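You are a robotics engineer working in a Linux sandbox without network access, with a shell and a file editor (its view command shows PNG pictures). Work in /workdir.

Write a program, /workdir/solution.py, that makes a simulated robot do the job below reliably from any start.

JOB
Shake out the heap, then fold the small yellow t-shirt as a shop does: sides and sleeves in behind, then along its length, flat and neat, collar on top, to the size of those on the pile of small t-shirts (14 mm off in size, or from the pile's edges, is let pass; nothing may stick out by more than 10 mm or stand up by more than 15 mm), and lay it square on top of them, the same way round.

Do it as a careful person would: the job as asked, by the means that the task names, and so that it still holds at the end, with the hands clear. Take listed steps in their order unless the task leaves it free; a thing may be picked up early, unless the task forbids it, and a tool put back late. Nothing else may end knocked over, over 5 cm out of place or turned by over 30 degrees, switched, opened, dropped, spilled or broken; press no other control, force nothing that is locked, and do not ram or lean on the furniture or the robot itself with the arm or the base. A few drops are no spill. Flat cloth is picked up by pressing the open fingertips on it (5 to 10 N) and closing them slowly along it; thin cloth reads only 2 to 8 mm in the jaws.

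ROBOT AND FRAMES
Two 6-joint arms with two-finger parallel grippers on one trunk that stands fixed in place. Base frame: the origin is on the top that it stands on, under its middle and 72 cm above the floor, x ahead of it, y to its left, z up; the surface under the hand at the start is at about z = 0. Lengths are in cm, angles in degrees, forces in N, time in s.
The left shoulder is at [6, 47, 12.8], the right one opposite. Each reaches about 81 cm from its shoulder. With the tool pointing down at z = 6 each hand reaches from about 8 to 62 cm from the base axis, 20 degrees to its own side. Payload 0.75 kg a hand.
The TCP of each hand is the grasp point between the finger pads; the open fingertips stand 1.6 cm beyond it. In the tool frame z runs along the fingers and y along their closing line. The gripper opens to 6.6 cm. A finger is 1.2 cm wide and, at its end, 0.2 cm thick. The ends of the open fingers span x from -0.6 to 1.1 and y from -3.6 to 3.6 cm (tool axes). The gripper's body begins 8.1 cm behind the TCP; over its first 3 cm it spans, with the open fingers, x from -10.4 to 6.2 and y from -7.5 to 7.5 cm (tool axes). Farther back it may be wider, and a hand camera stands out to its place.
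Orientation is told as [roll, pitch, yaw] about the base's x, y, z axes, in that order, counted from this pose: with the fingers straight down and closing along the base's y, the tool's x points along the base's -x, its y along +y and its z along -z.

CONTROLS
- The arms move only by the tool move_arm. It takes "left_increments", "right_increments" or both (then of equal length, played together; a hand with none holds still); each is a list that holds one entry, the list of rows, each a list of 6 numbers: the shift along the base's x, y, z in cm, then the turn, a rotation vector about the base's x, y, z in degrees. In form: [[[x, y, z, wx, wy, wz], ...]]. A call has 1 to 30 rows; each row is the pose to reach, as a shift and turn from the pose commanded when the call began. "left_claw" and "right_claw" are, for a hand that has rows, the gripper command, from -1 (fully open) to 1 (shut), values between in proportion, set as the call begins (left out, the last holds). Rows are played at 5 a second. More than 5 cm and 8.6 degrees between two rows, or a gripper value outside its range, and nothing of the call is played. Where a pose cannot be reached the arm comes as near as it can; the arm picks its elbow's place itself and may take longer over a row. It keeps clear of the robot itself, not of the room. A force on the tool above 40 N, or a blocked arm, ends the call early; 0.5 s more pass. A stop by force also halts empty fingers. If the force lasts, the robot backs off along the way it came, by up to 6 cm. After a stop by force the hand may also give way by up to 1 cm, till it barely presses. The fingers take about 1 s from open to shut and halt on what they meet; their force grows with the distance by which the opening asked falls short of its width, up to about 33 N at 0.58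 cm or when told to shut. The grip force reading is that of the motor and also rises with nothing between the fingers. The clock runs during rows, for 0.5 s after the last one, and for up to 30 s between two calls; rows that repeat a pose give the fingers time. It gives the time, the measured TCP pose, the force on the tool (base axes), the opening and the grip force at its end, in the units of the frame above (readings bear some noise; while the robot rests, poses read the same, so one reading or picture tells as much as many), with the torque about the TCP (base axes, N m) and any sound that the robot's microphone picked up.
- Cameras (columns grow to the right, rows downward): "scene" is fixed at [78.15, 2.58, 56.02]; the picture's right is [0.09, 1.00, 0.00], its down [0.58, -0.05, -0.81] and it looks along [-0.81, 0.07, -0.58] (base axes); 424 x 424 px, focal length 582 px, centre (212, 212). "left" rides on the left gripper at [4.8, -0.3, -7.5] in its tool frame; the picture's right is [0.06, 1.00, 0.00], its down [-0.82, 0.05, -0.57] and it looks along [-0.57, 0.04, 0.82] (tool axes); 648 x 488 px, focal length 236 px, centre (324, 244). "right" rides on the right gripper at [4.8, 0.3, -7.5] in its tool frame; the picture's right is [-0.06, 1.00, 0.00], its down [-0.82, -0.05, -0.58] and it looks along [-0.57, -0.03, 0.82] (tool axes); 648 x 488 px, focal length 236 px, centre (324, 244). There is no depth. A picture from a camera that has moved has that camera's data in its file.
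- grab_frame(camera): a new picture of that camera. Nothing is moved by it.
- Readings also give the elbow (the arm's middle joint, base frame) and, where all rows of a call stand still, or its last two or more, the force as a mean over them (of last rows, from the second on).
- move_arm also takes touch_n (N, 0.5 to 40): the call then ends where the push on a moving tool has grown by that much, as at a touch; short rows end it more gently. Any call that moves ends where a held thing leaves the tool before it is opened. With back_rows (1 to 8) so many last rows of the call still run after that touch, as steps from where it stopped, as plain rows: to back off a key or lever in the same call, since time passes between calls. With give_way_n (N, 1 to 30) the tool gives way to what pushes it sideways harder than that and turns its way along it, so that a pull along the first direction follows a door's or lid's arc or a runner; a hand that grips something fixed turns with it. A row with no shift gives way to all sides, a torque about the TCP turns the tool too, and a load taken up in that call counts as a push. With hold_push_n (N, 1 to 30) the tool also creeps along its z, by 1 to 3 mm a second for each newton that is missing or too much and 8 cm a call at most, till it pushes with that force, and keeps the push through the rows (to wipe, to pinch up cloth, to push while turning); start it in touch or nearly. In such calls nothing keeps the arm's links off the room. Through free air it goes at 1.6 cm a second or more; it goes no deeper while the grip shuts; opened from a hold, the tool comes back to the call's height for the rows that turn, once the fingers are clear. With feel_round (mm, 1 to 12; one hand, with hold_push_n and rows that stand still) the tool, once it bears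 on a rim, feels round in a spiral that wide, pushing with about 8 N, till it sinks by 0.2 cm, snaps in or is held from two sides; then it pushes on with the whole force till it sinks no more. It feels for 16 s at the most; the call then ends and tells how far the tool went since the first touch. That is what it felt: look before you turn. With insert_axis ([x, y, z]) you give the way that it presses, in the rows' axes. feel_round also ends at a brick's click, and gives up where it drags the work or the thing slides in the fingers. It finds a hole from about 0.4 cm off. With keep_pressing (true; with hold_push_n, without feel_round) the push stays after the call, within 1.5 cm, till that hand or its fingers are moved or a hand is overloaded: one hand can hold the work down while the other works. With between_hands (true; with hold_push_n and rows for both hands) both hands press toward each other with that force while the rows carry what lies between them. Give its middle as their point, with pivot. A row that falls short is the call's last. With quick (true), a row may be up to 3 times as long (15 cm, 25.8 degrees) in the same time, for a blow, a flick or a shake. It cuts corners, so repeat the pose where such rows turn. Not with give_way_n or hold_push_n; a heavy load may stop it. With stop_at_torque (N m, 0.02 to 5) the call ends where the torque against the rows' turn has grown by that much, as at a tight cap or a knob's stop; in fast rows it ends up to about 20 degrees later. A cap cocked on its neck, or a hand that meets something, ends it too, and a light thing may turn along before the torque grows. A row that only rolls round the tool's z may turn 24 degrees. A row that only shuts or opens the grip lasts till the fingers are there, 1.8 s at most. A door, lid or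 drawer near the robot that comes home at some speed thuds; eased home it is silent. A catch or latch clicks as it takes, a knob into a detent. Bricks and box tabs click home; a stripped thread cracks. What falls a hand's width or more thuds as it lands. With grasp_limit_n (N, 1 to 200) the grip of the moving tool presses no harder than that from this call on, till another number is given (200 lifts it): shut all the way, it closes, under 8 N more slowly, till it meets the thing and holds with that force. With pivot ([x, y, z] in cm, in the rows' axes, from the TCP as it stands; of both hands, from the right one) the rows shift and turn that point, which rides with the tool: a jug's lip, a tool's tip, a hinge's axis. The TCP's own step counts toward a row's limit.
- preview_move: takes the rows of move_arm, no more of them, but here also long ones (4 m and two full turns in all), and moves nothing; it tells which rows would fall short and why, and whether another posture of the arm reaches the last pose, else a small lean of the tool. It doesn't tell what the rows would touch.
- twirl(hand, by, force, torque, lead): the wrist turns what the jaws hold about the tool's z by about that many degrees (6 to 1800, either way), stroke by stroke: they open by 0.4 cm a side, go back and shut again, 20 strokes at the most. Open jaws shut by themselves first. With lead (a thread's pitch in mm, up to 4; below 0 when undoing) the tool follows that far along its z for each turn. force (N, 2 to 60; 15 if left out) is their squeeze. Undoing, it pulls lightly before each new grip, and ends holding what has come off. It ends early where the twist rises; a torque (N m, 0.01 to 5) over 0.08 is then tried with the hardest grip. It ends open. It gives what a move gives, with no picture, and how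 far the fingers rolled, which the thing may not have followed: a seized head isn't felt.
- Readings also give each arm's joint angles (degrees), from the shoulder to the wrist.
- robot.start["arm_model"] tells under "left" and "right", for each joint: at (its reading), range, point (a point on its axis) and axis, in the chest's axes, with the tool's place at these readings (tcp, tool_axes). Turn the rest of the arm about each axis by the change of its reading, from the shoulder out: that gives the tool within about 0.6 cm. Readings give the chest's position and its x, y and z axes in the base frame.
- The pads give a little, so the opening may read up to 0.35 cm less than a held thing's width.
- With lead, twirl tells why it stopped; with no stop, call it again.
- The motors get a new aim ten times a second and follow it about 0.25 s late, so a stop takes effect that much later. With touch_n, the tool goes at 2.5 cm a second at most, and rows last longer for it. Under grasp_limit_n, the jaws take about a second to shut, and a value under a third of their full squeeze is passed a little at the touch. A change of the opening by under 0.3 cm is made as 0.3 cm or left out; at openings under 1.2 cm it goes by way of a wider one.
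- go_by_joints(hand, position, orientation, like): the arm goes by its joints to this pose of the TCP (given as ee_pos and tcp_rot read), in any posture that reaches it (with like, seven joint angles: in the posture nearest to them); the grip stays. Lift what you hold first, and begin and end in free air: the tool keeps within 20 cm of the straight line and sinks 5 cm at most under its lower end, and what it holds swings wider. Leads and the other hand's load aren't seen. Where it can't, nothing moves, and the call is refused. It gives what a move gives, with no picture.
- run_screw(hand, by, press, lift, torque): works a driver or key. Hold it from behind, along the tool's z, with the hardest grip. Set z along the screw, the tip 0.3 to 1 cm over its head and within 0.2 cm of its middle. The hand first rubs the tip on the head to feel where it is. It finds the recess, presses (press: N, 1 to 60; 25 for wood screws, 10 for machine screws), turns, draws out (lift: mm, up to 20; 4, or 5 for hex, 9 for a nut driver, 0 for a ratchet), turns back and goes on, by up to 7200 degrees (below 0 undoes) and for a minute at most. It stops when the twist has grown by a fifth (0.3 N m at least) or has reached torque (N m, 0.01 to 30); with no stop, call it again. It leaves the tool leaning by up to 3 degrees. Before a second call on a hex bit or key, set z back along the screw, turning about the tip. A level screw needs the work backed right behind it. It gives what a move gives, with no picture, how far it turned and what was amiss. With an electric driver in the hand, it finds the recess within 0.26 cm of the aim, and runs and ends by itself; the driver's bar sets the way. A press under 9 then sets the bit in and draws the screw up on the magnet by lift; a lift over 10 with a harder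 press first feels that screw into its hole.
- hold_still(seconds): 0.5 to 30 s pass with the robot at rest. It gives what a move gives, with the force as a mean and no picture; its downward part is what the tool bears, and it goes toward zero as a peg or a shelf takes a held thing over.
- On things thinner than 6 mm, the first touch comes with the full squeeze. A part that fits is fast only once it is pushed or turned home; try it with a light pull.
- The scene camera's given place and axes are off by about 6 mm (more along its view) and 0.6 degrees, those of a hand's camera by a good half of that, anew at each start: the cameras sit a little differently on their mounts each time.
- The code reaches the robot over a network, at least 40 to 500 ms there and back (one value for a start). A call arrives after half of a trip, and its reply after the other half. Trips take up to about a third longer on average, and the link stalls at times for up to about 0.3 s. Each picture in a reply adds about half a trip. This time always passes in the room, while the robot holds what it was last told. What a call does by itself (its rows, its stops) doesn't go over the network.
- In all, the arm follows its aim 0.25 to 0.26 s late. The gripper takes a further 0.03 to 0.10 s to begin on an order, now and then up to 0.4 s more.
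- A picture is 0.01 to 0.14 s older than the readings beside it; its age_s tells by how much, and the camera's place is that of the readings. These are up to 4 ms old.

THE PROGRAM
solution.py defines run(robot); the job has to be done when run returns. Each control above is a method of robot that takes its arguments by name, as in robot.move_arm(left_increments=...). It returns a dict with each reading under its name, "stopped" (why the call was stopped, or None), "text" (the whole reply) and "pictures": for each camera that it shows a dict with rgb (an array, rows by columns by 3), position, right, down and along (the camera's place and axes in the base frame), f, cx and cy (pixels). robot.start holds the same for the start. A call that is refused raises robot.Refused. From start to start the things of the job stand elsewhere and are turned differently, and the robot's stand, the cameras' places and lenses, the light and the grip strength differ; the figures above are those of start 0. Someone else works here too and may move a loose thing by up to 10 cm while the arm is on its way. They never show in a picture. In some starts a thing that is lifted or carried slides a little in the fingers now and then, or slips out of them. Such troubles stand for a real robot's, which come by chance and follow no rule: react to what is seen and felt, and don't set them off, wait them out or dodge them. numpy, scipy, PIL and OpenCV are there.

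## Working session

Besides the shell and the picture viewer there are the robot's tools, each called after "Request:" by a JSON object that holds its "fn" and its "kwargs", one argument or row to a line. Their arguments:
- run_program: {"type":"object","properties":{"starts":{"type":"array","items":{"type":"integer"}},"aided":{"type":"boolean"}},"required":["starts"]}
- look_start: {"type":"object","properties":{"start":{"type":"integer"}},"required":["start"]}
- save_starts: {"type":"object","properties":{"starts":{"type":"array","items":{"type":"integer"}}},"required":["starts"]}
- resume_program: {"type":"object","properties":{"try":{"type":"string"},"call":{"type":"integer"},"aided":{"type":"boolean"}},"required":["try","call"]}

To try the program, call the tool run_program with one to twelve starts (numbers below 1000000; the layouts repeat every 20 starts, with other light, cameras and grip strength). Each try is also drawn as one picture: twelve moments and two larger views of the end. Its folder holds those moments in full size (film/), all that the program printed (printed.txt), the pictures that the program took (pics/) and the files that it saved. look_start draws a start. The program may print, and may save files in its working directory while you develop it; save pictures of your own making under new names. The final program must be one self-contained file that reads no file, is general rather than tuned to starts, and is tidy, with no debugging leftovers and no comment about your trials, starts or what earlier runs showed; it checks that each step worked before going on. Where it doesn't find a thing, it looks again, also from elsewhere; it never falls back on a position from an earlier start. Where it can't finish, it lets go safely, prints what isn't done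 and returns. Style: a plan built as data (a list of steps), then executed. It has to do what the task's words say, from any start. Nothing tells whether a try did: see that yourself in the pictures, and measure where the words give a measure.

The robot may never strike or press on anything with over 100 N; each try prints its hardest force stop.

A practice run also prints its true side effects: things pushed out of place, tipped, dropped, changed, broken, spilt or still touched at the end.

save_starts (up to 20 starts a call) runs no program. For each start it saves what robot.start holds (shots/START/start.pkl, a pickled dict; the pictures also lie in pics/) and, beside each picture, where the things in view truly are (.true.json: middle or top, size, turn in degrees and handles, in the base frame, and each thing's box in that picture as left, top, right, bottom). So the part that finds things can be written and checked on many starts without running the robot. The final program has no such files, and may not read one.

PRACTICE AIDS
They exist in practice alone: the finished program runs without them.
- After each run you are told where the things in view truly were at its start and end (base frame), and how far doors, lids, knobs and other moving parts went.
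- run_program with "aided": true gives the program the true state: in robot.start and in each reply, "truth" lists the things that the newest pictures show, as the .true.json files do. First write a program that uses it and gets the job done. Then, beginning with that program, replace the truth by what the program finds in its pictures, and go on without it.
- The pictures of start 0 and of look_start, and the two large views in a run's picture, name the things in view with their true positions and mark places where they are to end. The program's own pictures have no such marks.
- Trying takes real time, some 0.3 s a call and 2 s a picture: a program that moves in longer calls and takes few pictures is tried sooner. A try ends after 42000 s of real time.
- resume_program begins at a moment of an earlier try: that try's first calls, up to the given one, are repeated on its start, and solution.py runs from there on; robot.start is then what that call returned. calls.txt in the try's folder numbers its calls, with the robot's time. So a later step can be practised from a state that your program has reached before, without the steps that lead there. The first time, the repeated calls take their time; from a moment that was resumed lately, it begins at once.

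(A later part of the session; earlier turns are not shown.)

```bash
cd /workdir; cat dev/ex.py solution.py dev/rec.py
```

```text
from core import *
from rec import *
def P(h,x,y,z,yaw=None,lean=0):
    p=np.array([x,y,z],float); a=outward(h,p)
    return Pose(p,attitude(a if yaw is None else yaw,lean,a))
CAL=[{'left':P('left',22,14,21,0),'right':P('right',30,-35,21,0)},
     {'left':P('left',38,14,16,-90),'right':P('right',34,-30,28,90)},
     {'left':P('left',36,14,26,-50,28),'right':P('right',32,-16,18,60,0)},PARK]
def calibrate(A):
    V=[A.look(c,p) for c,p in A.robot.start['pictures'].items()]
    for st in CAL:
        A.move(st,step=10,rest=1); V+=[A.look(h) for h in HANDS]
    A.errors,s=fit_camera_errors(V); A.robot.say('cal',s,{k:np.round(v,3).tolist() for k,v in A.errors.items()})
    for h in HANDS: A.take_stock(h)
    return V
def corner_grip(c,inset=1.4,play=30,gap=3.5): return Grip(c.point+inset*c.inward,azimuth(c.inward)+90,play,gap)
def fling(A,C,grips,span,drop,end,y0,shakes=2,flat=True,speed=6):
    """span None: feel for it. end(grips)-> x at which the hands end"""
    def route(g,sp=None):
        if end(g) is None: return None
        mid,course=end(g); line=90+(course+90)%180-90; u=heading(course)
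        d=g['left'].point-g['right'].point; spin=line-90-wrap(azimuth(d)-90); sp=sp or span or norm(d)
        row=lambda c,z,w=sp,f=1:{h:wish(at(c+SIDE[h]*w/2*heading(line-spin*(1-f)),z),spin*f) for h in HANDS}
        c0=(g['left'].point+g['right'].point)/2; c=(c0+mid)/2; e=mid+(drop-1)/2*u
        return [{h:wish(at(g[h].point+.2*(mid-c0),7)) for h in HANDS},row(c,drop/2+7,min(sp,norm(d)),.3),row(mid,drop+4,sp,.7),row(mid-5*u,drop+4),row(e-(drop+2)*u,drop+3.5),row(e-(drop+1.5)*u,drop+.5),row(e-6*u,3.5,sp-.5),row(e,1.0,sp-1)]
    g=A.take(C,grips,route,flat=flat); sp=span
    if not span:
        sp=norm(g['left'].point-g['right'].point); A.carry(route(g,sp-2)[:4],step=8)
        for h in HANDS: A.take_stock(h)
        while sp<36:
            sp=min(sp+3.5,36); A.carry(route(g,sp)[3:4]); m=norm(A.pose('left').tip-A.pose('right').tip)
            A.robot.say('stretch',round(sp,1),round(m,1),round(sp-m,2))
            if sp-m>1.8 and m>20: sp=m-2; break
    else: A.carry(route(g)[:4],step=8)
    if shakes: A.play({h:[A.aim[h].shifted(-6*UP),A.aim[h].shifted(-6*UP),A.aim[h],A.aim[h]]*shakes for h in HANDS},quick=True)
    A.look('scene')
    A.carry(route(g,sp)[4:],step=speed); A.let_go(); return sp
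def look_round(A,c,sights=((8,90),(35,0),(35,120),(35,240)),up=0):
    V=[]
    for slant,b in sights:
        for q in viewpoints(c,slant,b+up)[:6]:
            try: W=way(A.aim,{'right':q})
            except Setback: continue
            A.go(*W,step=10,rest=1,gaps={'right':6.6}); V.append(A.look('right')); break
    return V
def edge_at(C,F,s,d,band=1.0):
    pl=F.place(C.patch.outline); k=abs(pl[:,1]-d)<band
    return (s*pl[k,0]).max() if k.any() else 8.
def end_of(C,F,s,a,band=1.0):
    pl=F.place(C.patch.outline); k=abs(pl[:,0]-a)<band
    return s*(s*pl[k,1]).max() if k.any() else 17+17*s
def tow_path(pin0,phi0,pin1,phi1,L,lead,pile):
    """pin path (point, trailer azimuth)"""
    Q0=pin0+L*heading(phi0); Qf=pin1+L*heading(phi1); best=None
    for ld in np.arange(lead,-1,-3.):
        Q1=Qf+ld*heading(phi1); mid=azimuth(Q0-Q1); t1=wrap(mid-phi0); t2=wrap(phi1-mid); out=[]
        for a in np.linspace(0,t1,int(abs(t1)/20)+2)[1:]: out.append((Q0,phi0+a))
        for q in np.linspace(Q0,Q1,int(norm(Q1-Q0)/4)+2)[1:]: out.append((q,phi0+t1))
        for a in np.linspace(0,t2,int(abs(t2)/20)+2)[1:]: out.append((Q1,phi0+t1+a))
        if ld>0:
            for q in np.linspace(Q1,Qf,int(ld/4)+2)[1:]: out.append((q,phi0+t1+t2))
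        out=[(q-L*heading(f),f) for q,f in out]
        if max(p[0] for p,_ in out)<56 and Q1[0]<56: return out,ld
    return out,ld
import sys; sys.path.insert(0,'/workdir/dev')
from ex import *
def run(robot):
    R=Rec(robot); A=Hands(R); n=start_number()%20
    k=[0,3,4,6,15,1,12,17,2,5,9,10].index(n)
    mode='SSSHSSSSHSSS'[k]; U=False; j=[0,1,6,0,2,7,8,3,1,4,9,5][k]
    where=['mid','top','end','mid'][j%4]; tilt=[30,0,30][j%3]; whem=[7.3,6.6][j//2%2]-1.0*(mode=='H'); mover=['pin','press','pin','mid','pin'][k%5]; lead=[24,24,0,18,0][k%5]
    R.say('variant',mode,where,tilt,whem,mover,lead)
    T=lambda i:at(R.shirt['own_corners'][i]); now=lambda:A.state['t']
    C=Cloth(calibrate(A))
    def true_pile():
        p=R.things['folded white t-shirt']; return Box(at(p['centre']),p['yaw']+90,16.3,17.8)
    p=true_pile(); yl=max(p.frame.point((a,d))[1] for a in(-8,8) for d in(-9,9)); y0=float(np.clip(yl+22,1,8)); y1=float(np.clip(yl+19.5,2,6))
    def goal(g):
        one_left=norm(g['left'].point-T(1))<norm(g['left'].point-T(0))
        return (np.array([30,y0,0]),184) if one_left else (np.array([30,y1,0]),27)
    def end_at(i,r=2.5):
        E=[e for e in C.loose_ends() if norm(e.point-T(i))<r]; return min(E,key=lambda e:norm(e.point-T(i))) if E else None
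    def sleeve_end(F,s):
        pl=F.place(C.patch.outline); i=np.argmax(s*pl[:,0]-0.7*np.maximum(pl[:,1]-15,0)); return pl[i]*[s,1]
    done=[]; M=None
    while now()<125:
        try:
            if done: C=A.survey()
            M=best_match(C.patch); F=M.frame; e=[end_at(i,3) for i in range(4)]
            right=abs(wrap(F.up-azimuth(at(R.shirt['neck'])-(T(0)+T(1))/2)))<25 and M.filled>0.55
            down=F.place(T(1))[0]>F.place(T(0))[0]
            neck=min(M.near(NECK,s,4) for s in (1,-1)); out=[sleeve_end(F,s)[0] for s in (1,-1)]; hem=min(M.near(HEM_CORNER,s,5) for s in (1,-1))
            R.say('state',round(M.filled,2),right,down,round(neck,2),round(hem,2),np.round(out,1),[x is not None for x in e])
            if right and down!=U and M.filled>0.8 and neck>0.35 and hem>0.4 and (U or min(out)>14): break
            if right and neck>0.5 and hem<0.3 and done[-1]!='shoulders' and done[-2:]!=['shoulders','fail']:
                done.append('shoulders'); G=[Grip(F.point((9.5,end_of(C,F,-1,s*9.5,.5)+1.2),s),F.up,90,3.2) for s in(1,-1)]
                fling(A,C,G,18,33,lambda g:(np.array([30,y0,0]),0 if k%2 else 180),y0,1)
            elif e[0] and e[1] and done and done[-2:]!=['hem','fail']:
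                done.append('hem'); fling(A,C,[corner_grip(x,play=45) for x in e[:2]],23.5,33,goal,y0,0)
            else:
                if not done:
                    E=[x for x in C.loose_ends() if 4<norm(x.point-T(3))<9 and norm(x.point-T(0))<norm(T(3)-T(0))-3 and x.worth>0.3]
                    e[3]=end_at(3,3.5)
                    if E and not e[3]: e[3]=E[0]
                pairs=[(i,j) for i,j in ((2,3),(1,2),(0,3),(0,2),(1,3)) if e[i] and e[j] and (not done or done[-1]!=(i,j))]
                ends=[e[i] for i in pairs[0]] if pairs else max(itertools.combinations(C.loose_ends(),2),key=lambda p:p[0].worth*p[1].worth*norm(p[0].point-p[1].point)*np.random.uniform(.5,1))
                done.append(pairs[0] if pairs else 'any')
                fling(A,C,[corner_grip(x,1.3,45) for x in ends],None,28,lambda g:(np.array([31,y0-1,0]),180) if k%2 else (np.array([33,min(y0,5),0]),0),y0,1,False)
            R.say('did',done[-1])
        except Setback as s:
            R.say('setback',done[-1:],s); A.let_go(); done.append('fail')
            if done.count('fail')>4: return
    else:
        A.survey(); return
    def fold_over(s,kinds,off):
        a,d=sleeve_end(F,s); flat=M.near(CUFF_TOP,s,4)>0.5
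        if flat and where!='top': d+={'mid':3.0,'end':4.6}[where]; a=edge_at(C,F,s,d,.4)
        elif not flat: d-=0.8
        dh=end_of(C,F,1,s*10.5)-1.8; ah=edge_at(C,F,s,dh)
        G=[];to={}
        for kind,a,d,w,z in (('s',a,d,8.0+off[0],1.6),('h',ah,dh,whem+off[1],2.0)):
            if kind in kinds:
                g=Grip(F.point((a-.8,d),s),F.up+90,90,3.0); G.append(g); to[id(g)]=(a-.8,2*w+1.25-(a-2.3)+(1.0 if kind=='h' else .7),d,z)
        R.say('plan',s,flat,np.round(list(to.values()),1).tolist())
        def route(g):
            st=[{} for _ in range(4)]
            for h in g:
                a0,a1,d,z1=to[id(g[h])]; H=.42*(a0-a1)+1.3
                for q,(u,z,t) in zip(st,((.13,.6,0),(.5,1,.3),(.83,.65,.8),(1,0,1))):
                    q[h]=wish(at(F.point((a0+u*(a1-a0),d),s),z*H+(1-z)*z1*u),0,t*tilt,F.up+90*s)
            return st
        g=A.take(C,G,route); A.carry(route(g),step=2.5)
        for h in g: A.look(h)
        A.let_go(2.0,-s*4*F.axes[0]+.3*UP)
    def tuck_under(s,kinds,off):
        w=(8.2+off[0],7.4+off[1])
        G=[Grip(F.point((w[0],end_of(C,F,-1,s*w[0],.5)+2.0),s),F.up+90,30+30*fails,3.0),Grip(F.point((w[1],end_of(C,F,1,s*w[1])-1.0),s),F.up+90,15+30*fails,3.0)]
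        def route(g):
            st=[{} for _ in range(5)]
            for h in g:
                a,d=F.place(g[h].point)*[s,1]; d+=.4*np.sign(d-17)
                for q,(u,z,t) in zip(st,((1.5,5,0),(10,14.5,.3),(11,12,.5),(3,3.5,1),(-.5,1.4,1))): q[h]=wish(at(F.point((a-1.2-u,d),s),z),0,t*30,F.up-90*s)
            return st
        g=A.take(C,G,route); W=route(g); A.carry(W[:2],step=4); A.look('scene')
        for h in g: A.look(h)
        A.carry(W[2:],step=3)
        for h in g: A.look(h)
        A.let_go(2.0,s*1*F.axes[0]+.5*UP)
    lim=[-30,30]; off=(0,0); todo=[(s,c) for s in(1,-1) for c in {'H':'hs','F':'sh'}.get(mode,['sh'])]; fails=0
    while todo and fails<3:
        s,kinds=todo.pop(0)
        try: (tuck_under if U else fold_over)(s,kinds,off); R.say('folded',s,kinds); lim[s>0]=8*s
        except Setback as x:
            R.say('setback',s,kinds,x); fails+=1
            if 'cannot' in str(x) and not U: todo=[(s,c) for c in kinds]+todo; continue
            if not A.yaws or A.aim[next(iter(A.yaws))].tip[2]<1: todo.insert(0,(s,kinds))
            A.let_go()
        C=A.survey(.8); F=Match(C.patch,F,np.c_[np.clip(PATTERN[:,0],*lim),PATTERN[:,1]]).frame
        R.say('edges',[[round(edge_at(C,F,t,d),1) for d in (5,12,17,25,32)] for t in (1,-1)],R.shirt['top_z'])
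        if s==1: off=np.clip([8-edge_at(C,F,1,10,4),whem-edge_at(C,F,1,31)],-.8,.8)
    for attempt in range(3):
      try:
        top=end_of(C,F,-1,0,6); bottom=end_of(C,F,1,0,4); R.say('strip',top,bottom)
        if U:
            d=(top+bottom)/2-.3; G=[Grip(F.point((edge_at(C,F,s,d)-1.5,d),s),F.up,15,4.0) for s in (1,-1)]
            path=[(d,6),(d-2,19),(d-15,19),(d-13,14),(d-2,4.5),(d+2.5,2)]; up=F.up
        else:
            G=[Grip(F.point((edge_at(C,F,s,top+4.5)-1.7,top+[2.8,3.6][j%2]),s),F.up,15+30*attempt,3.6) for s in (1,-1)]; up=F.up+180
            d0=F.place(G[0].point)[1]; d1=bottom-.7-(d0+1.8-top)-1.6; r=(d1-d0)/2
            path=[(d0+u*2*r,z) for u,z in ((.1,.4*r),(.3,.77*r),(.53,.94*r),(.75,.78*r),(.91,.5*r),(1,3.3))]
        def route(g): return [{h:wish(at(F.point((F.place(g[h].point)[0],d)),z),0,tilt*(1-attempt/2)*max(i-2,0)/3,F.up) for h in g} for i,(d,z) in enumerate(path)]
        g=A.take(C,G,route); W=route(g); A.carry(W[:3],step=4 if U else 3); A.look('scene'); A.carry(W[3:],step=3)
        for h in g: A.look(h)
        A.let_go(2.6,(1 if U else 4)*F.axes[1]+1.2*UP); R.say('folded length'); break
      except Setback as s:
        R.say('setback length',s); A.let_go(); C=A.survey(.8)
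        if end_of(C,F,1,0,9)-end_of(C,F,-1,0,9)<30: return
    def measure(c,up,z):
        nonlocal C
        V=look_round(A,at(c,z),up=up); C=Cloth(V,z); B=fit_box(C.patch,up); p=true_pile()
        R.say('box',np.round(B.centre,1),round(wrap(B.up)),round(B.width,1),round(B.length,1),'out',round(B.beyond(C.patch.outline).max(),1),'top',R.shirt['top_z'],'rel',np.round(p.frame.place(B.centre),1),round(wrap(B.up-p.up)))
        return B
    def true_up(): return azimuth(at(R.shirt['neck'])-at(R.shirt['centre']))
    C=A.survey(2.0); B=measure(C.patch.centre,up,2.0)
    def slide(B,c,up,floor):
        spin=wrap(up-B.up); N=int(max(abs(spin)/30,norm(c-B.centre)/8))+1; z=floor+1.0
        route=lambda g:[{'right':wish(at(B.centre+(c-B.centre)*u,z),spin*u)} for u in np.linspace(0,1,N+1)[1:]]
        g,A.yaws,poses=choose_holds([Grip(B.centre,B.up,90,6.6)],route,('right',)); q=poses['right']
        A.go(*way(A.aim,{'right':above(q).shifted(floor*UP)}),step=10,rest=1,gaps={'right':6.6}); A.take_stock('right')
        A.go({'right':q.shifted(z*UP)},step=3); A.look('right'); A.go(*route_poses(A.aim,A.yaws,route(g)),step=3); A.look('right'); A.let_go(6.6)
    try:
        pile=true_pile()
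        if mover=='press':
            c=B.centre+np.array([38-B.centre[0],min(0,pile.centre[1]+30-B.centre[1]),0]); slide(B,c,pile.up+20,0); R.say('did slide'); B=measure(c,true_up(),2.0)
        spot=lambda b:np.array([0,b.length/2-1.2]) if mover=='mid' else np.array([1.6-b.width/2,b.length/2-1.6])
        pin0=B.frame.point(spot(B)); pin1=pile.frame.point(spot(B)); phi0=azimuth(B.centre-pin0); phi1=azimuth(pile.centre-pin1)
        r=norm(pin0-B.centre)-2; pin1=pin1+2*heading(phi1)
        def route(g):
            W=[{'right':wish(at(p,float(np.interp(pile.beyond(p),[3,9],[5.8,1.6]))),(f-phi0)*follow,20,f)} for p,f in path]
            return W+[{'right':wish(at(path[-1][0],5.0),(path[-1][1]-phi0)*follow,30,phi1)}]
        G=[Grip(pin0,phi0,45 if mover!='mid' else 15,4.5)]
        for le,follow in ((lead,1),(lead/3,1),(0,1),(0,.5),(0,0)):
            path,ld=tow_path(pin0,phi0,pin1,phi1,r+42/r,le,pile); R.say('tow',ld,follow,len(path),round(phi0),round(phi1))
            try: choose_holds(G,route,('right',)); break
            except Setback: pass
        g=A.take(C,G,route,('right',),flat=False); W=route(g); N=len(W)
        cuts=[0]+[c for c in (N-11,N-7,N-4) if c>0]+[N]
        for a,b in zip(cuts,cuts[1:]): A.carry(W[a:b],step=3); A.look('left'); A.look('right')
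        A.let_go(3.0,-2.5*heading(phi1)+1.5*UP); R.say('did tow')
        B=measure(pile.centre,true_up(),6.0); pile=true_pile()
        if norm(B.centre-pile.centre)<6:
            slide(B,pile.centre,pile.up,4.0); R.say('did adjust'); B=measure(pile.centre,true_up(),6.0)
    except Setback as s: R.say('setback transfer',s); A.let_go()
    A.park()
"""Development only: wraps the robot and records every call."""
import time, pickle, json, numpy as np, os, traceback
class Rec:
    def __init__(s,robot):
        s._r=robot; s.start=robot.start; s.Refused=robot.Refused; s.t0=time.time(); s.n=0; s.f=open('trace.txt','w'); s.p=open('log.pk','wb'); s.last=robot.start
        s.things={}; s._truth(robot.start); s.dump(dict(what='start',reply=robot.start))
    def dump(s,e): pickle.dump(e,s.p); s.p.flush()
    def _truth(s,r):
        for t in r.get('truth') or []: s.things[t['name']]=t
    @property
    def shirt(s): return s.things.get('small yellow t-shirt')
    def say(s,*a): print('  >>',*a,file=s.f,flush=True); s.dump(dict(what='say',text=' '.join(map(str,a)),n=s.n))
    def __getattr__(s,name):
        def call(**k):
            r=getattr(s._r,name)(**k); s.n+=1; s._truth(r)
            if 'left_ee_pos' in r: s.last=r
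            who='/'.join(f.name for f in traceback.extract_stack()[:-1] if f.name not in('<module>','run','play','move','main','call','<lambda>','_run_code','_run_module_as_main'))
            s.dump(dict(what=name,n=s.n,who=who,args=k,reply=r,last={a:b for a,b in s.last.items() if a!='pictures'}))
            o={a:b for a,b in k.items() if 'incr' not in a}
            print(f"#{s.n} {who} {o} t={r.get('t')} real={time.time()-s.t0:.0f}",file=s.f)
            if 'left_ee_pos' in r:
                for h in ('left','right'):
                    if h+'_increments' in k: print('     ',h,len(k[h+'_increments'][0]),r[h+'_ee_pos'],r[h+'_tcp_rot'],'F',r[h+'_ft_force'],'gap',r[h+'_finger_gap'],r[h+'_grasp_force'],file=s.f)
                extra=r['text'].split('chest axes')[1].split('\n')[1:]
                if extra or r['stopped']: print('      !!',r['stopped'],extra,file=s.f)
                t=s.shirt
                if t: print('      shirt',t['own_corners'],t['neck'],t['lies_open'],t['top_z'],file=s.f)
            s.f.flush()
            return r
        return call
def start_number():
    import re
    m=re.search(r'start(\d+)',os.getcwd()); return int(m.group(1)) if m else 0
def load(run):
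    out=[]
    with open(f'/workdir/runs/{run}/log.pk','rb') as f:
        while True:
            try: out.append(pickle.load(f))
            except EOFError: return out
```

```bash
cd /workdir; ls runs | tail -40; cat shots/0/pics/000_scene.true.json 2>/dev/null | head -100; cat dev/seq.py dev/raw.py dev/tr.py dev/rt.py dev/fake.py dev/dry.sh
```

```text
005_start6
005_start9
006_start0
006_start1
006_start10
006_start12
006_start15
006_start17
006_start2
006_start3
006_start4
006_start5
006_start6
006_start9
007_start12
008_start0
009_start0
009_start1
009_start10
009_start12
009_start15
009_start17
009_start2
009_start3
009_start4
009_start5
009_start6
009_start9
010_start0
010_start1
010_start10
010_start12
010_start15
010_start17
010_start2
010_start3
010_start4
010_start5
010_start6
010_start9
{"time_s": 0.0, "things": [{"name": "small yellow t-shirt", "centre": [35.6, 7.1, 2.1], "corners": [[28.6, 11.4, 2.7], [25.6, 4.1, 0.9], [42.9, -1.9, 1.4], [45.2, 15.7, 0.3]], "top_z": 6.2, "own_corners": [[42.1, -0.5, 0.2], [41.7, 4.7, 2.2], [45.3, 14.6, 0.3], [25.8, 5.3, 0.1]], "lies_open": 0.26, "neck": [40.3, 14.9, 0.8], "box": [121, 311, 309, 424]}, {"name": "folded white t-shirt", "centre": [29.0, -26.8, 3.0], "size": [16.3, 17.8, 2.0], "yaw": -112.0, "tilt": 0, "foot_top_z": [2.0, 4.0], "box": [0, 304, 9, 327]}, {"name": "folded pink t-shirt", "centre": [29.2, -27.2, 1.0], "size": [16.3, 17.8, 2.0], "yaw": -113.0, "tilt": 0, "foot_top_z": [0.0, 2.0], "box": [0, 321, 9, 341]}]}from show import *
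import sys,os
def seq(run,pat):
    log=load(run); ims=[];labs=[]; err=errors_of(log); L=looks(log,'survey'); S=[]
    for e in L:
        if S and S[-1][-1]['n']==e['n']-1: S[-1].append(e)
        else: S.append([e])
    says=[e for e in log if e['what']=='say' and e['text'].split()[0] in('did','setback','folded')]
    last=0
    import re
    for E in S:
        t=[e['text'].replace('setback','X').replace("'",'')[:34] for e in says if last<=e['n']<E[0]['n']]; last=E[0]['n']; t=t[-1] if t else ''
        if not re.search(pat,t): continue
        C=Cloth([view_of(e,err) for e in E]); c=C.patch.centre
        ims.append(draw(C,None,(c[0],c[1]),int(os.environ.get('H',22)),8,ends=False)); labs.append(f"{run[9:]}#{last} "+t.replace('did ',''))
    return ims,labs
if __name__=='__main__':
    cols=int(sys.argv[2]); I=[];L=[]
    for n in sys.argv[3:]:
        i,l=seq(f'{sys.argv[1]}_start{n}',os.environ.get('P','')); I+=i; L+=l
    mont(I,'/workdir/view/a.jpg',cols,min(352,1800//cols),L)
from show import *
import sys
ims=[];labs=[]
for a in sys.argv[3:]:
    run,ns=a.split(':'); log=load(run); want=set()
    for p in ns.split(','):
        q=list(map(int,p.split('-'))); want|=set(range(q[0],q[-1]+1))
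    for e in looks(log):
        if e['n'] in want: ims.append(next(iter(e['reply']['pictures'].values()))['rgb'][:,:,::-1]); labs.append(f"{run[9:]} #{e['n']} {e['args']['camera']} {e['who'][-20:]}")
ims=[i[:424,42:606] if i.shape[1]>500 else np.pad(i,((0,0),(70,70),(0,0))) for i in ims]
mont(ims,'/workdir/view/a.jpg',int(sys.argv[1]),int(sys.argv[2]),labs)
import sys; from rec import load; import numpy as np
run=sys.argv[1]; a,b=int(sys.argv[2]),int(sys.argv[3]); J='j' in sys.argv[4:]
f=lambda v,d=0:' '.join(f'{x:.{d}f}' for x in v)
for e in load(run):
    if not a<=e.get('n',0)<=b: continue
    if e['what']=='say': print('  >>',e['text'][:200])
    if e['what'] in('move_arm','hold_still','go_by_joints'):
        r=e['reply']; k=e['args']; s=f"#{e['n']} {e['who'].split('/')[-1]} t{r['t']}"
        for h in('left','right'):
            if h+'_increments' in k: s+=f" |{h[0].upper()} {f(r[h+'_ee_pos'],1)} F {f(r[h+'_ft_force'])} g{r[h+'_finger_gap']}"+(f" j {f(r[h+'_joint angles'])}" if J else '')
        t=[t for t in r.get('truth') or [] if 'yellow' in t['name']]
        if t and not J: s+=' || '+', '.join(f(p) for p in t[0]['own_corners'])
        if r['stopped']: s+=' !!'+r['stopped'][11:110]
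        print(s)
import re,sys
for run in sys.argv[1:]:
    t0=r0=0; out=[]
    for l in open(f'/workdir/runs/{run}/trace.txt'):
        m=re.match(r'#(\d+) (\S*) .* t=(\S+) real=(\d+)',l)
        if m and m[3]!='None':
            t,r=float(m[3]),int(m[4]); out.append(f"{m[1]}{m[2].split('/')[-1][:4]}:{t-t0:.1f}/{r-r0}"); t0,r0=t,r
    print(run,' '.join(out))
"""Kinematic stand-in with a paper shirt: only for catching crashes, reach and row limits."""
import pickle, numpy as np, sys, os, importlib.util, json, glob, cv2
from scipy.spatial.transform import Rotation as Rot
import core
from core import at,norm,unit,heading,azimuth,Frame,UP
class Fake:
    class Refused(Exception): pass
    def __init__(s,n):
        s.start=pickle.load(open(f'/workdir/shots/{n%20}/start.pkl','rb')); s.T={}; s.rng=np.random.default_rng(n)
        for f in glob.glob(f'/workdir/shots/{n%20}/pics/*.true.json'):
            for t in json.load(open(f))['things']: s.T[t['name']]=t
        s.start['truth']=list(s.T.values()); s.st=dict(s.start); s.k=0; s.X=None; s.held={}; s.top=0; s.up=1
        g=np.array([(a,d) for a in np.arange(-21,21,.3) for d in np.arange(0,36,.3) if cv2.pointPolygonTest(np.float32(core.PATTERN),(a,d),True)>=.2])
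        H,C=core.HEM_CORNER,core.CUFF_TOP
        s.U=np.r_[[(-H[0],H[1]),H,C,(-C[0],C[1]),core.NAPE],g]
        s.fl=np.array([norm(s.U-(a,7.8))<1 for a in(-4.4,0,4.4)])
    def truth(s):
        if s.X is not None: s.T['small yellow t-shirt']=dict(s.T['small yellow t-shirt'],own_corners=s.X[:4].round(1).tolist(),neck=s.X[4].round(1).tolist())
        return list(s.T.values())
    def tip(s,h):
        M=Rot.from_euler('xyz',s.st[h+'_tcp_rot'],degrees=True).as_matrix(); return np.array(s.st[h+'_ee_pos'])-1.6*M[:,2],M
    def grab_frame(s,camera):
        p=dict(s.start['pictures'][camera])
        if camera!='scene':
            t,M=s.tip(camera); M0=Rot.from_euler('xyz',s.start[camera+'_tcp_rot'],degrees=True).as_matrix(); D=M@M0.T
            p['position']=s.st[camera+'_ee_pos']+D@np.subtract(p['position'],s.start[camera+'_ee_pos'])
            for k in('right','down','along'): p[k]=D@p[k]
        im=np.zeros_like(p['rgb']); im[:]=(170,115,70); ax=np.array([p['right'],p['down'],p['along']]).T
        def dots(X,col):
            L=(X-p['position'])@ax; L=L[L[:,2]>2]
            for l in L: cv2.circle(im,(int(16*(p['cx']-.5+p['f']*l[0]/l[2])),int(16*(p['cy']-.5+p['f']*l[1]/l[2]))),int(16*.25*p['f']/l[2]),col,-1,shift=4)
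        w=s.T['folded white t-shirt']; u=w['yaw']+90; F=Frame(at(w['centre'],3.5)+8.9*heading(u),u); k=(abs(s.U[:,0])<8)&(s.U[:,1]<17.6)
        dots(F.point(s.U[k]),(215,212,208))
        for f,c in zip(s.fl,((215,70,60),(130,80,170),(215,70,60))): dots(F.point(s.U[f]),c)
        X=s.X
        if X is None:
            c=np.array(s.T['small yellow t-shirt']['own_corners'])[[0,2,3]]; X=np.array([at(c[0]+a*(c[1]-c[0])+b*(c[2]-c[0]),.3) for a in np.arange(0,1,.012) for b in np.arange(0,1-a,.012)])
        dots(X,(190,165,70))
        if s.X is not None and s.up:
            for f,c in zip(s.fl,((215,90,60),(130,90,140),(215,90,60))): dots(X[f],c)
        p['rgb']=im; return {'pictures':{camera:p},'text':'taken','truth':s.truth()}
    def drop(s):
        A=np.array(list(s.held.values())); B=np.array([at(s.tip(h)[0]) for h in s.held])
        if s.top>26 and len(A)==2:
            U=s.U[[2,3]][::s.rng.choice([1,-1])] if s.X is None else s.U[[norm(s.X-a).argmin() for a in A]]
            e=unit(U[0]-U[1]); q=s.U-U.mean(0); E=unit(B[0]-B[1]); N=np.cross(E,UP); N*=np.sign(N@([29,4,0]-B.mean(0))); d=q@[e[1],-e[0]]
            s.X=B.mean(0)+np.outer(q@e,E)+np.outer(abs(d) if s.X is None else d*np.sign(d.mean()),N)+.3*UP
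            s.up=np.cross(s.X[4]-s.X[0],s.X[1]-s.X[0])[2]<0
        elif s.X is None: pass
        elif s.top>20:
            e=unit(at(s.X.mean(0))-A[0]); u=heading(s.T['folded white t-shirt']['yaw']+90); q=s.X-A[0]; s.X=B[0]+np.outer(q@e,u)+np.outer(q@np.cross(e,UP),np.cross(u,UP))+5*UP; s.up=1
        elif norm(A-B).max()>5 and norm(B-at(s.X.mean(0))).min()<norm(A-at(s.X.mean(0))).max()+3:
            for a,b in zip(A,B):
                e=unit(a-b); d=(s.X-(a+b)/2)@e; k=(d>0)&((norm(s.X-a)<14)|(norm(a-b)>26)); s.X=s.X-np.outer(2*d*k,e)
        s.held={}; s.top=0
    def move_arm(s,**k):
        s.st=dict(s.st); s.k+=1
        if any(k.get(h+'_claw',1)<1 for h in s.held): s.drop()
        for h in('left','right'):
            if h+'_increments' not in k: continue
            rows=np.array(k[h+'_increments'][0]); assert 1<=len(rows)<=30; q=3 if k.get('quick') else 1
            a=np.r_[np.zeros((1,6)),rows]; assert np.linalg.norm(np.diff(a[:,:3],axis=0),axis=1).max()<=5*q,'step'
            r=Rot.from_rotvec(a[:,3:],degrees=True); assert np.degrees((r[1:]*r[:-1].inv()).magnitude()).max()<=8.6*q,'turn'
            R0=Rot.from_euler('xyz',s.st[h+'_tcp_rot'],degrees=True)
            if h in s.held: s.top=max(s.top,s.st[h+'_ee_pos'][2]+rows[:,2].max()-1.6)
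            s.st[h+'_ee_pos']=list(np.round(s.st[h+'_ee_pos']+rows[-1,:3],2)); s.st[h+'_tcp_rot']=list(np.round((r[-1]*R0).as_euler('xyz',degrees=True),1))
            if h+'_claw' in k:
                assert -1<=k[h+'_claw']<=1; s.st[h+'_finger_gap']=max(.4,3.3*(1-k[h+'_claw']))
                if k[h+'_claw']==1: s.held[h]=at(s.tip(h)[0])
        s.st['t']+=len(rows)*.2+.7+2*('hold_push_n' in k); s.st['truth']=s.truth()
        return s.st
if __name__=='__main__':
    sp=importlib.util.spec_from_file_location('sol','/workdir/solution.py'); m=importlib.util.module_from_spec(sp); sp.loader.exec_module(m)
    import ex
    for mod in (ex,core,m): mod.fit_camera_errors=lambda V:({k:0*v for k,v in core.SPREAD.items()},{'left':999,'right':999})
    for n in sys.argv[1:]:
        os.makedirs(f'/tmp/f_start{n}',exist_ok=True); os.chdir(f'/tmp/f_start{n}'); f=Fake(int(n)); m.run(f); print(n,'t',round(f.st['t']),'off',None if f.X is None else np.round((f.X.min(0)+f.X.max(0))/2-f.T['folded white t-shirt']['centre'],1))
        os.system("grep '>>' trace.txt | grep -i 'setback' | cut -c1-150; rm -f log.pk")
#!/bin/bash
cd /workdir && ./build.sh; cd dev; L=("$@"); h=$(( (${#L[@]}+1)/2 ))
OMP_NUM_THREADS=1 python3 fake.py ${L[@]:0:$h} > /tmp/a.txt 2>&1 &
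OMP_NUM_THREADS=1 python3 fake.py ${L[@]:$h} > /tmp/b.txt 2>&1; wait
for n in $@; do echo -n "== $n "; grep '>>' /tmp/f_start$n/trace.txt | grep 'variant\|did\|setback\|folded\|tow' | cut -c6-80 | tr '\n' ';'; echo; done; grep -hv '>>' /tmp/a.txt /tmp/b.txt
```

View /workdir/start0/pics/000_scene.png

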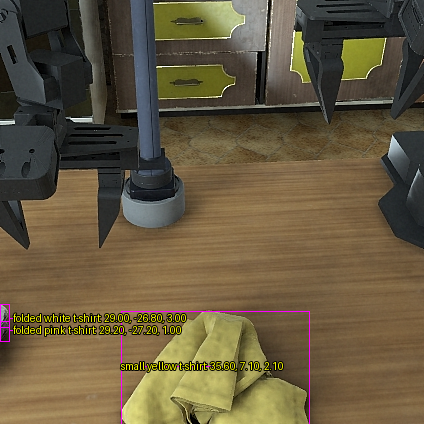

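```bash
cd /workdir/dev; OMP_NUM_THREADS=1 python3 seq.py 010 6 0 2 5 9; ls /workdir/runs/010_start0 /workdir/runs/010_start0/film | head -40
```

```text
/workdir/runs/010_start0:
calls.txt
film
film.png
log.pk
pics
printed.txt
solution.py
trace.txt

/workdir/runs/010_start0/film:
00_0s.png
01_17s.png
02_34s.png
03_45s.png
04_55s.png
05_75s.png
06_87s.png
07_105s.png
08_119s.png
09_134s.png
10_163s.png
11_174s.png
```

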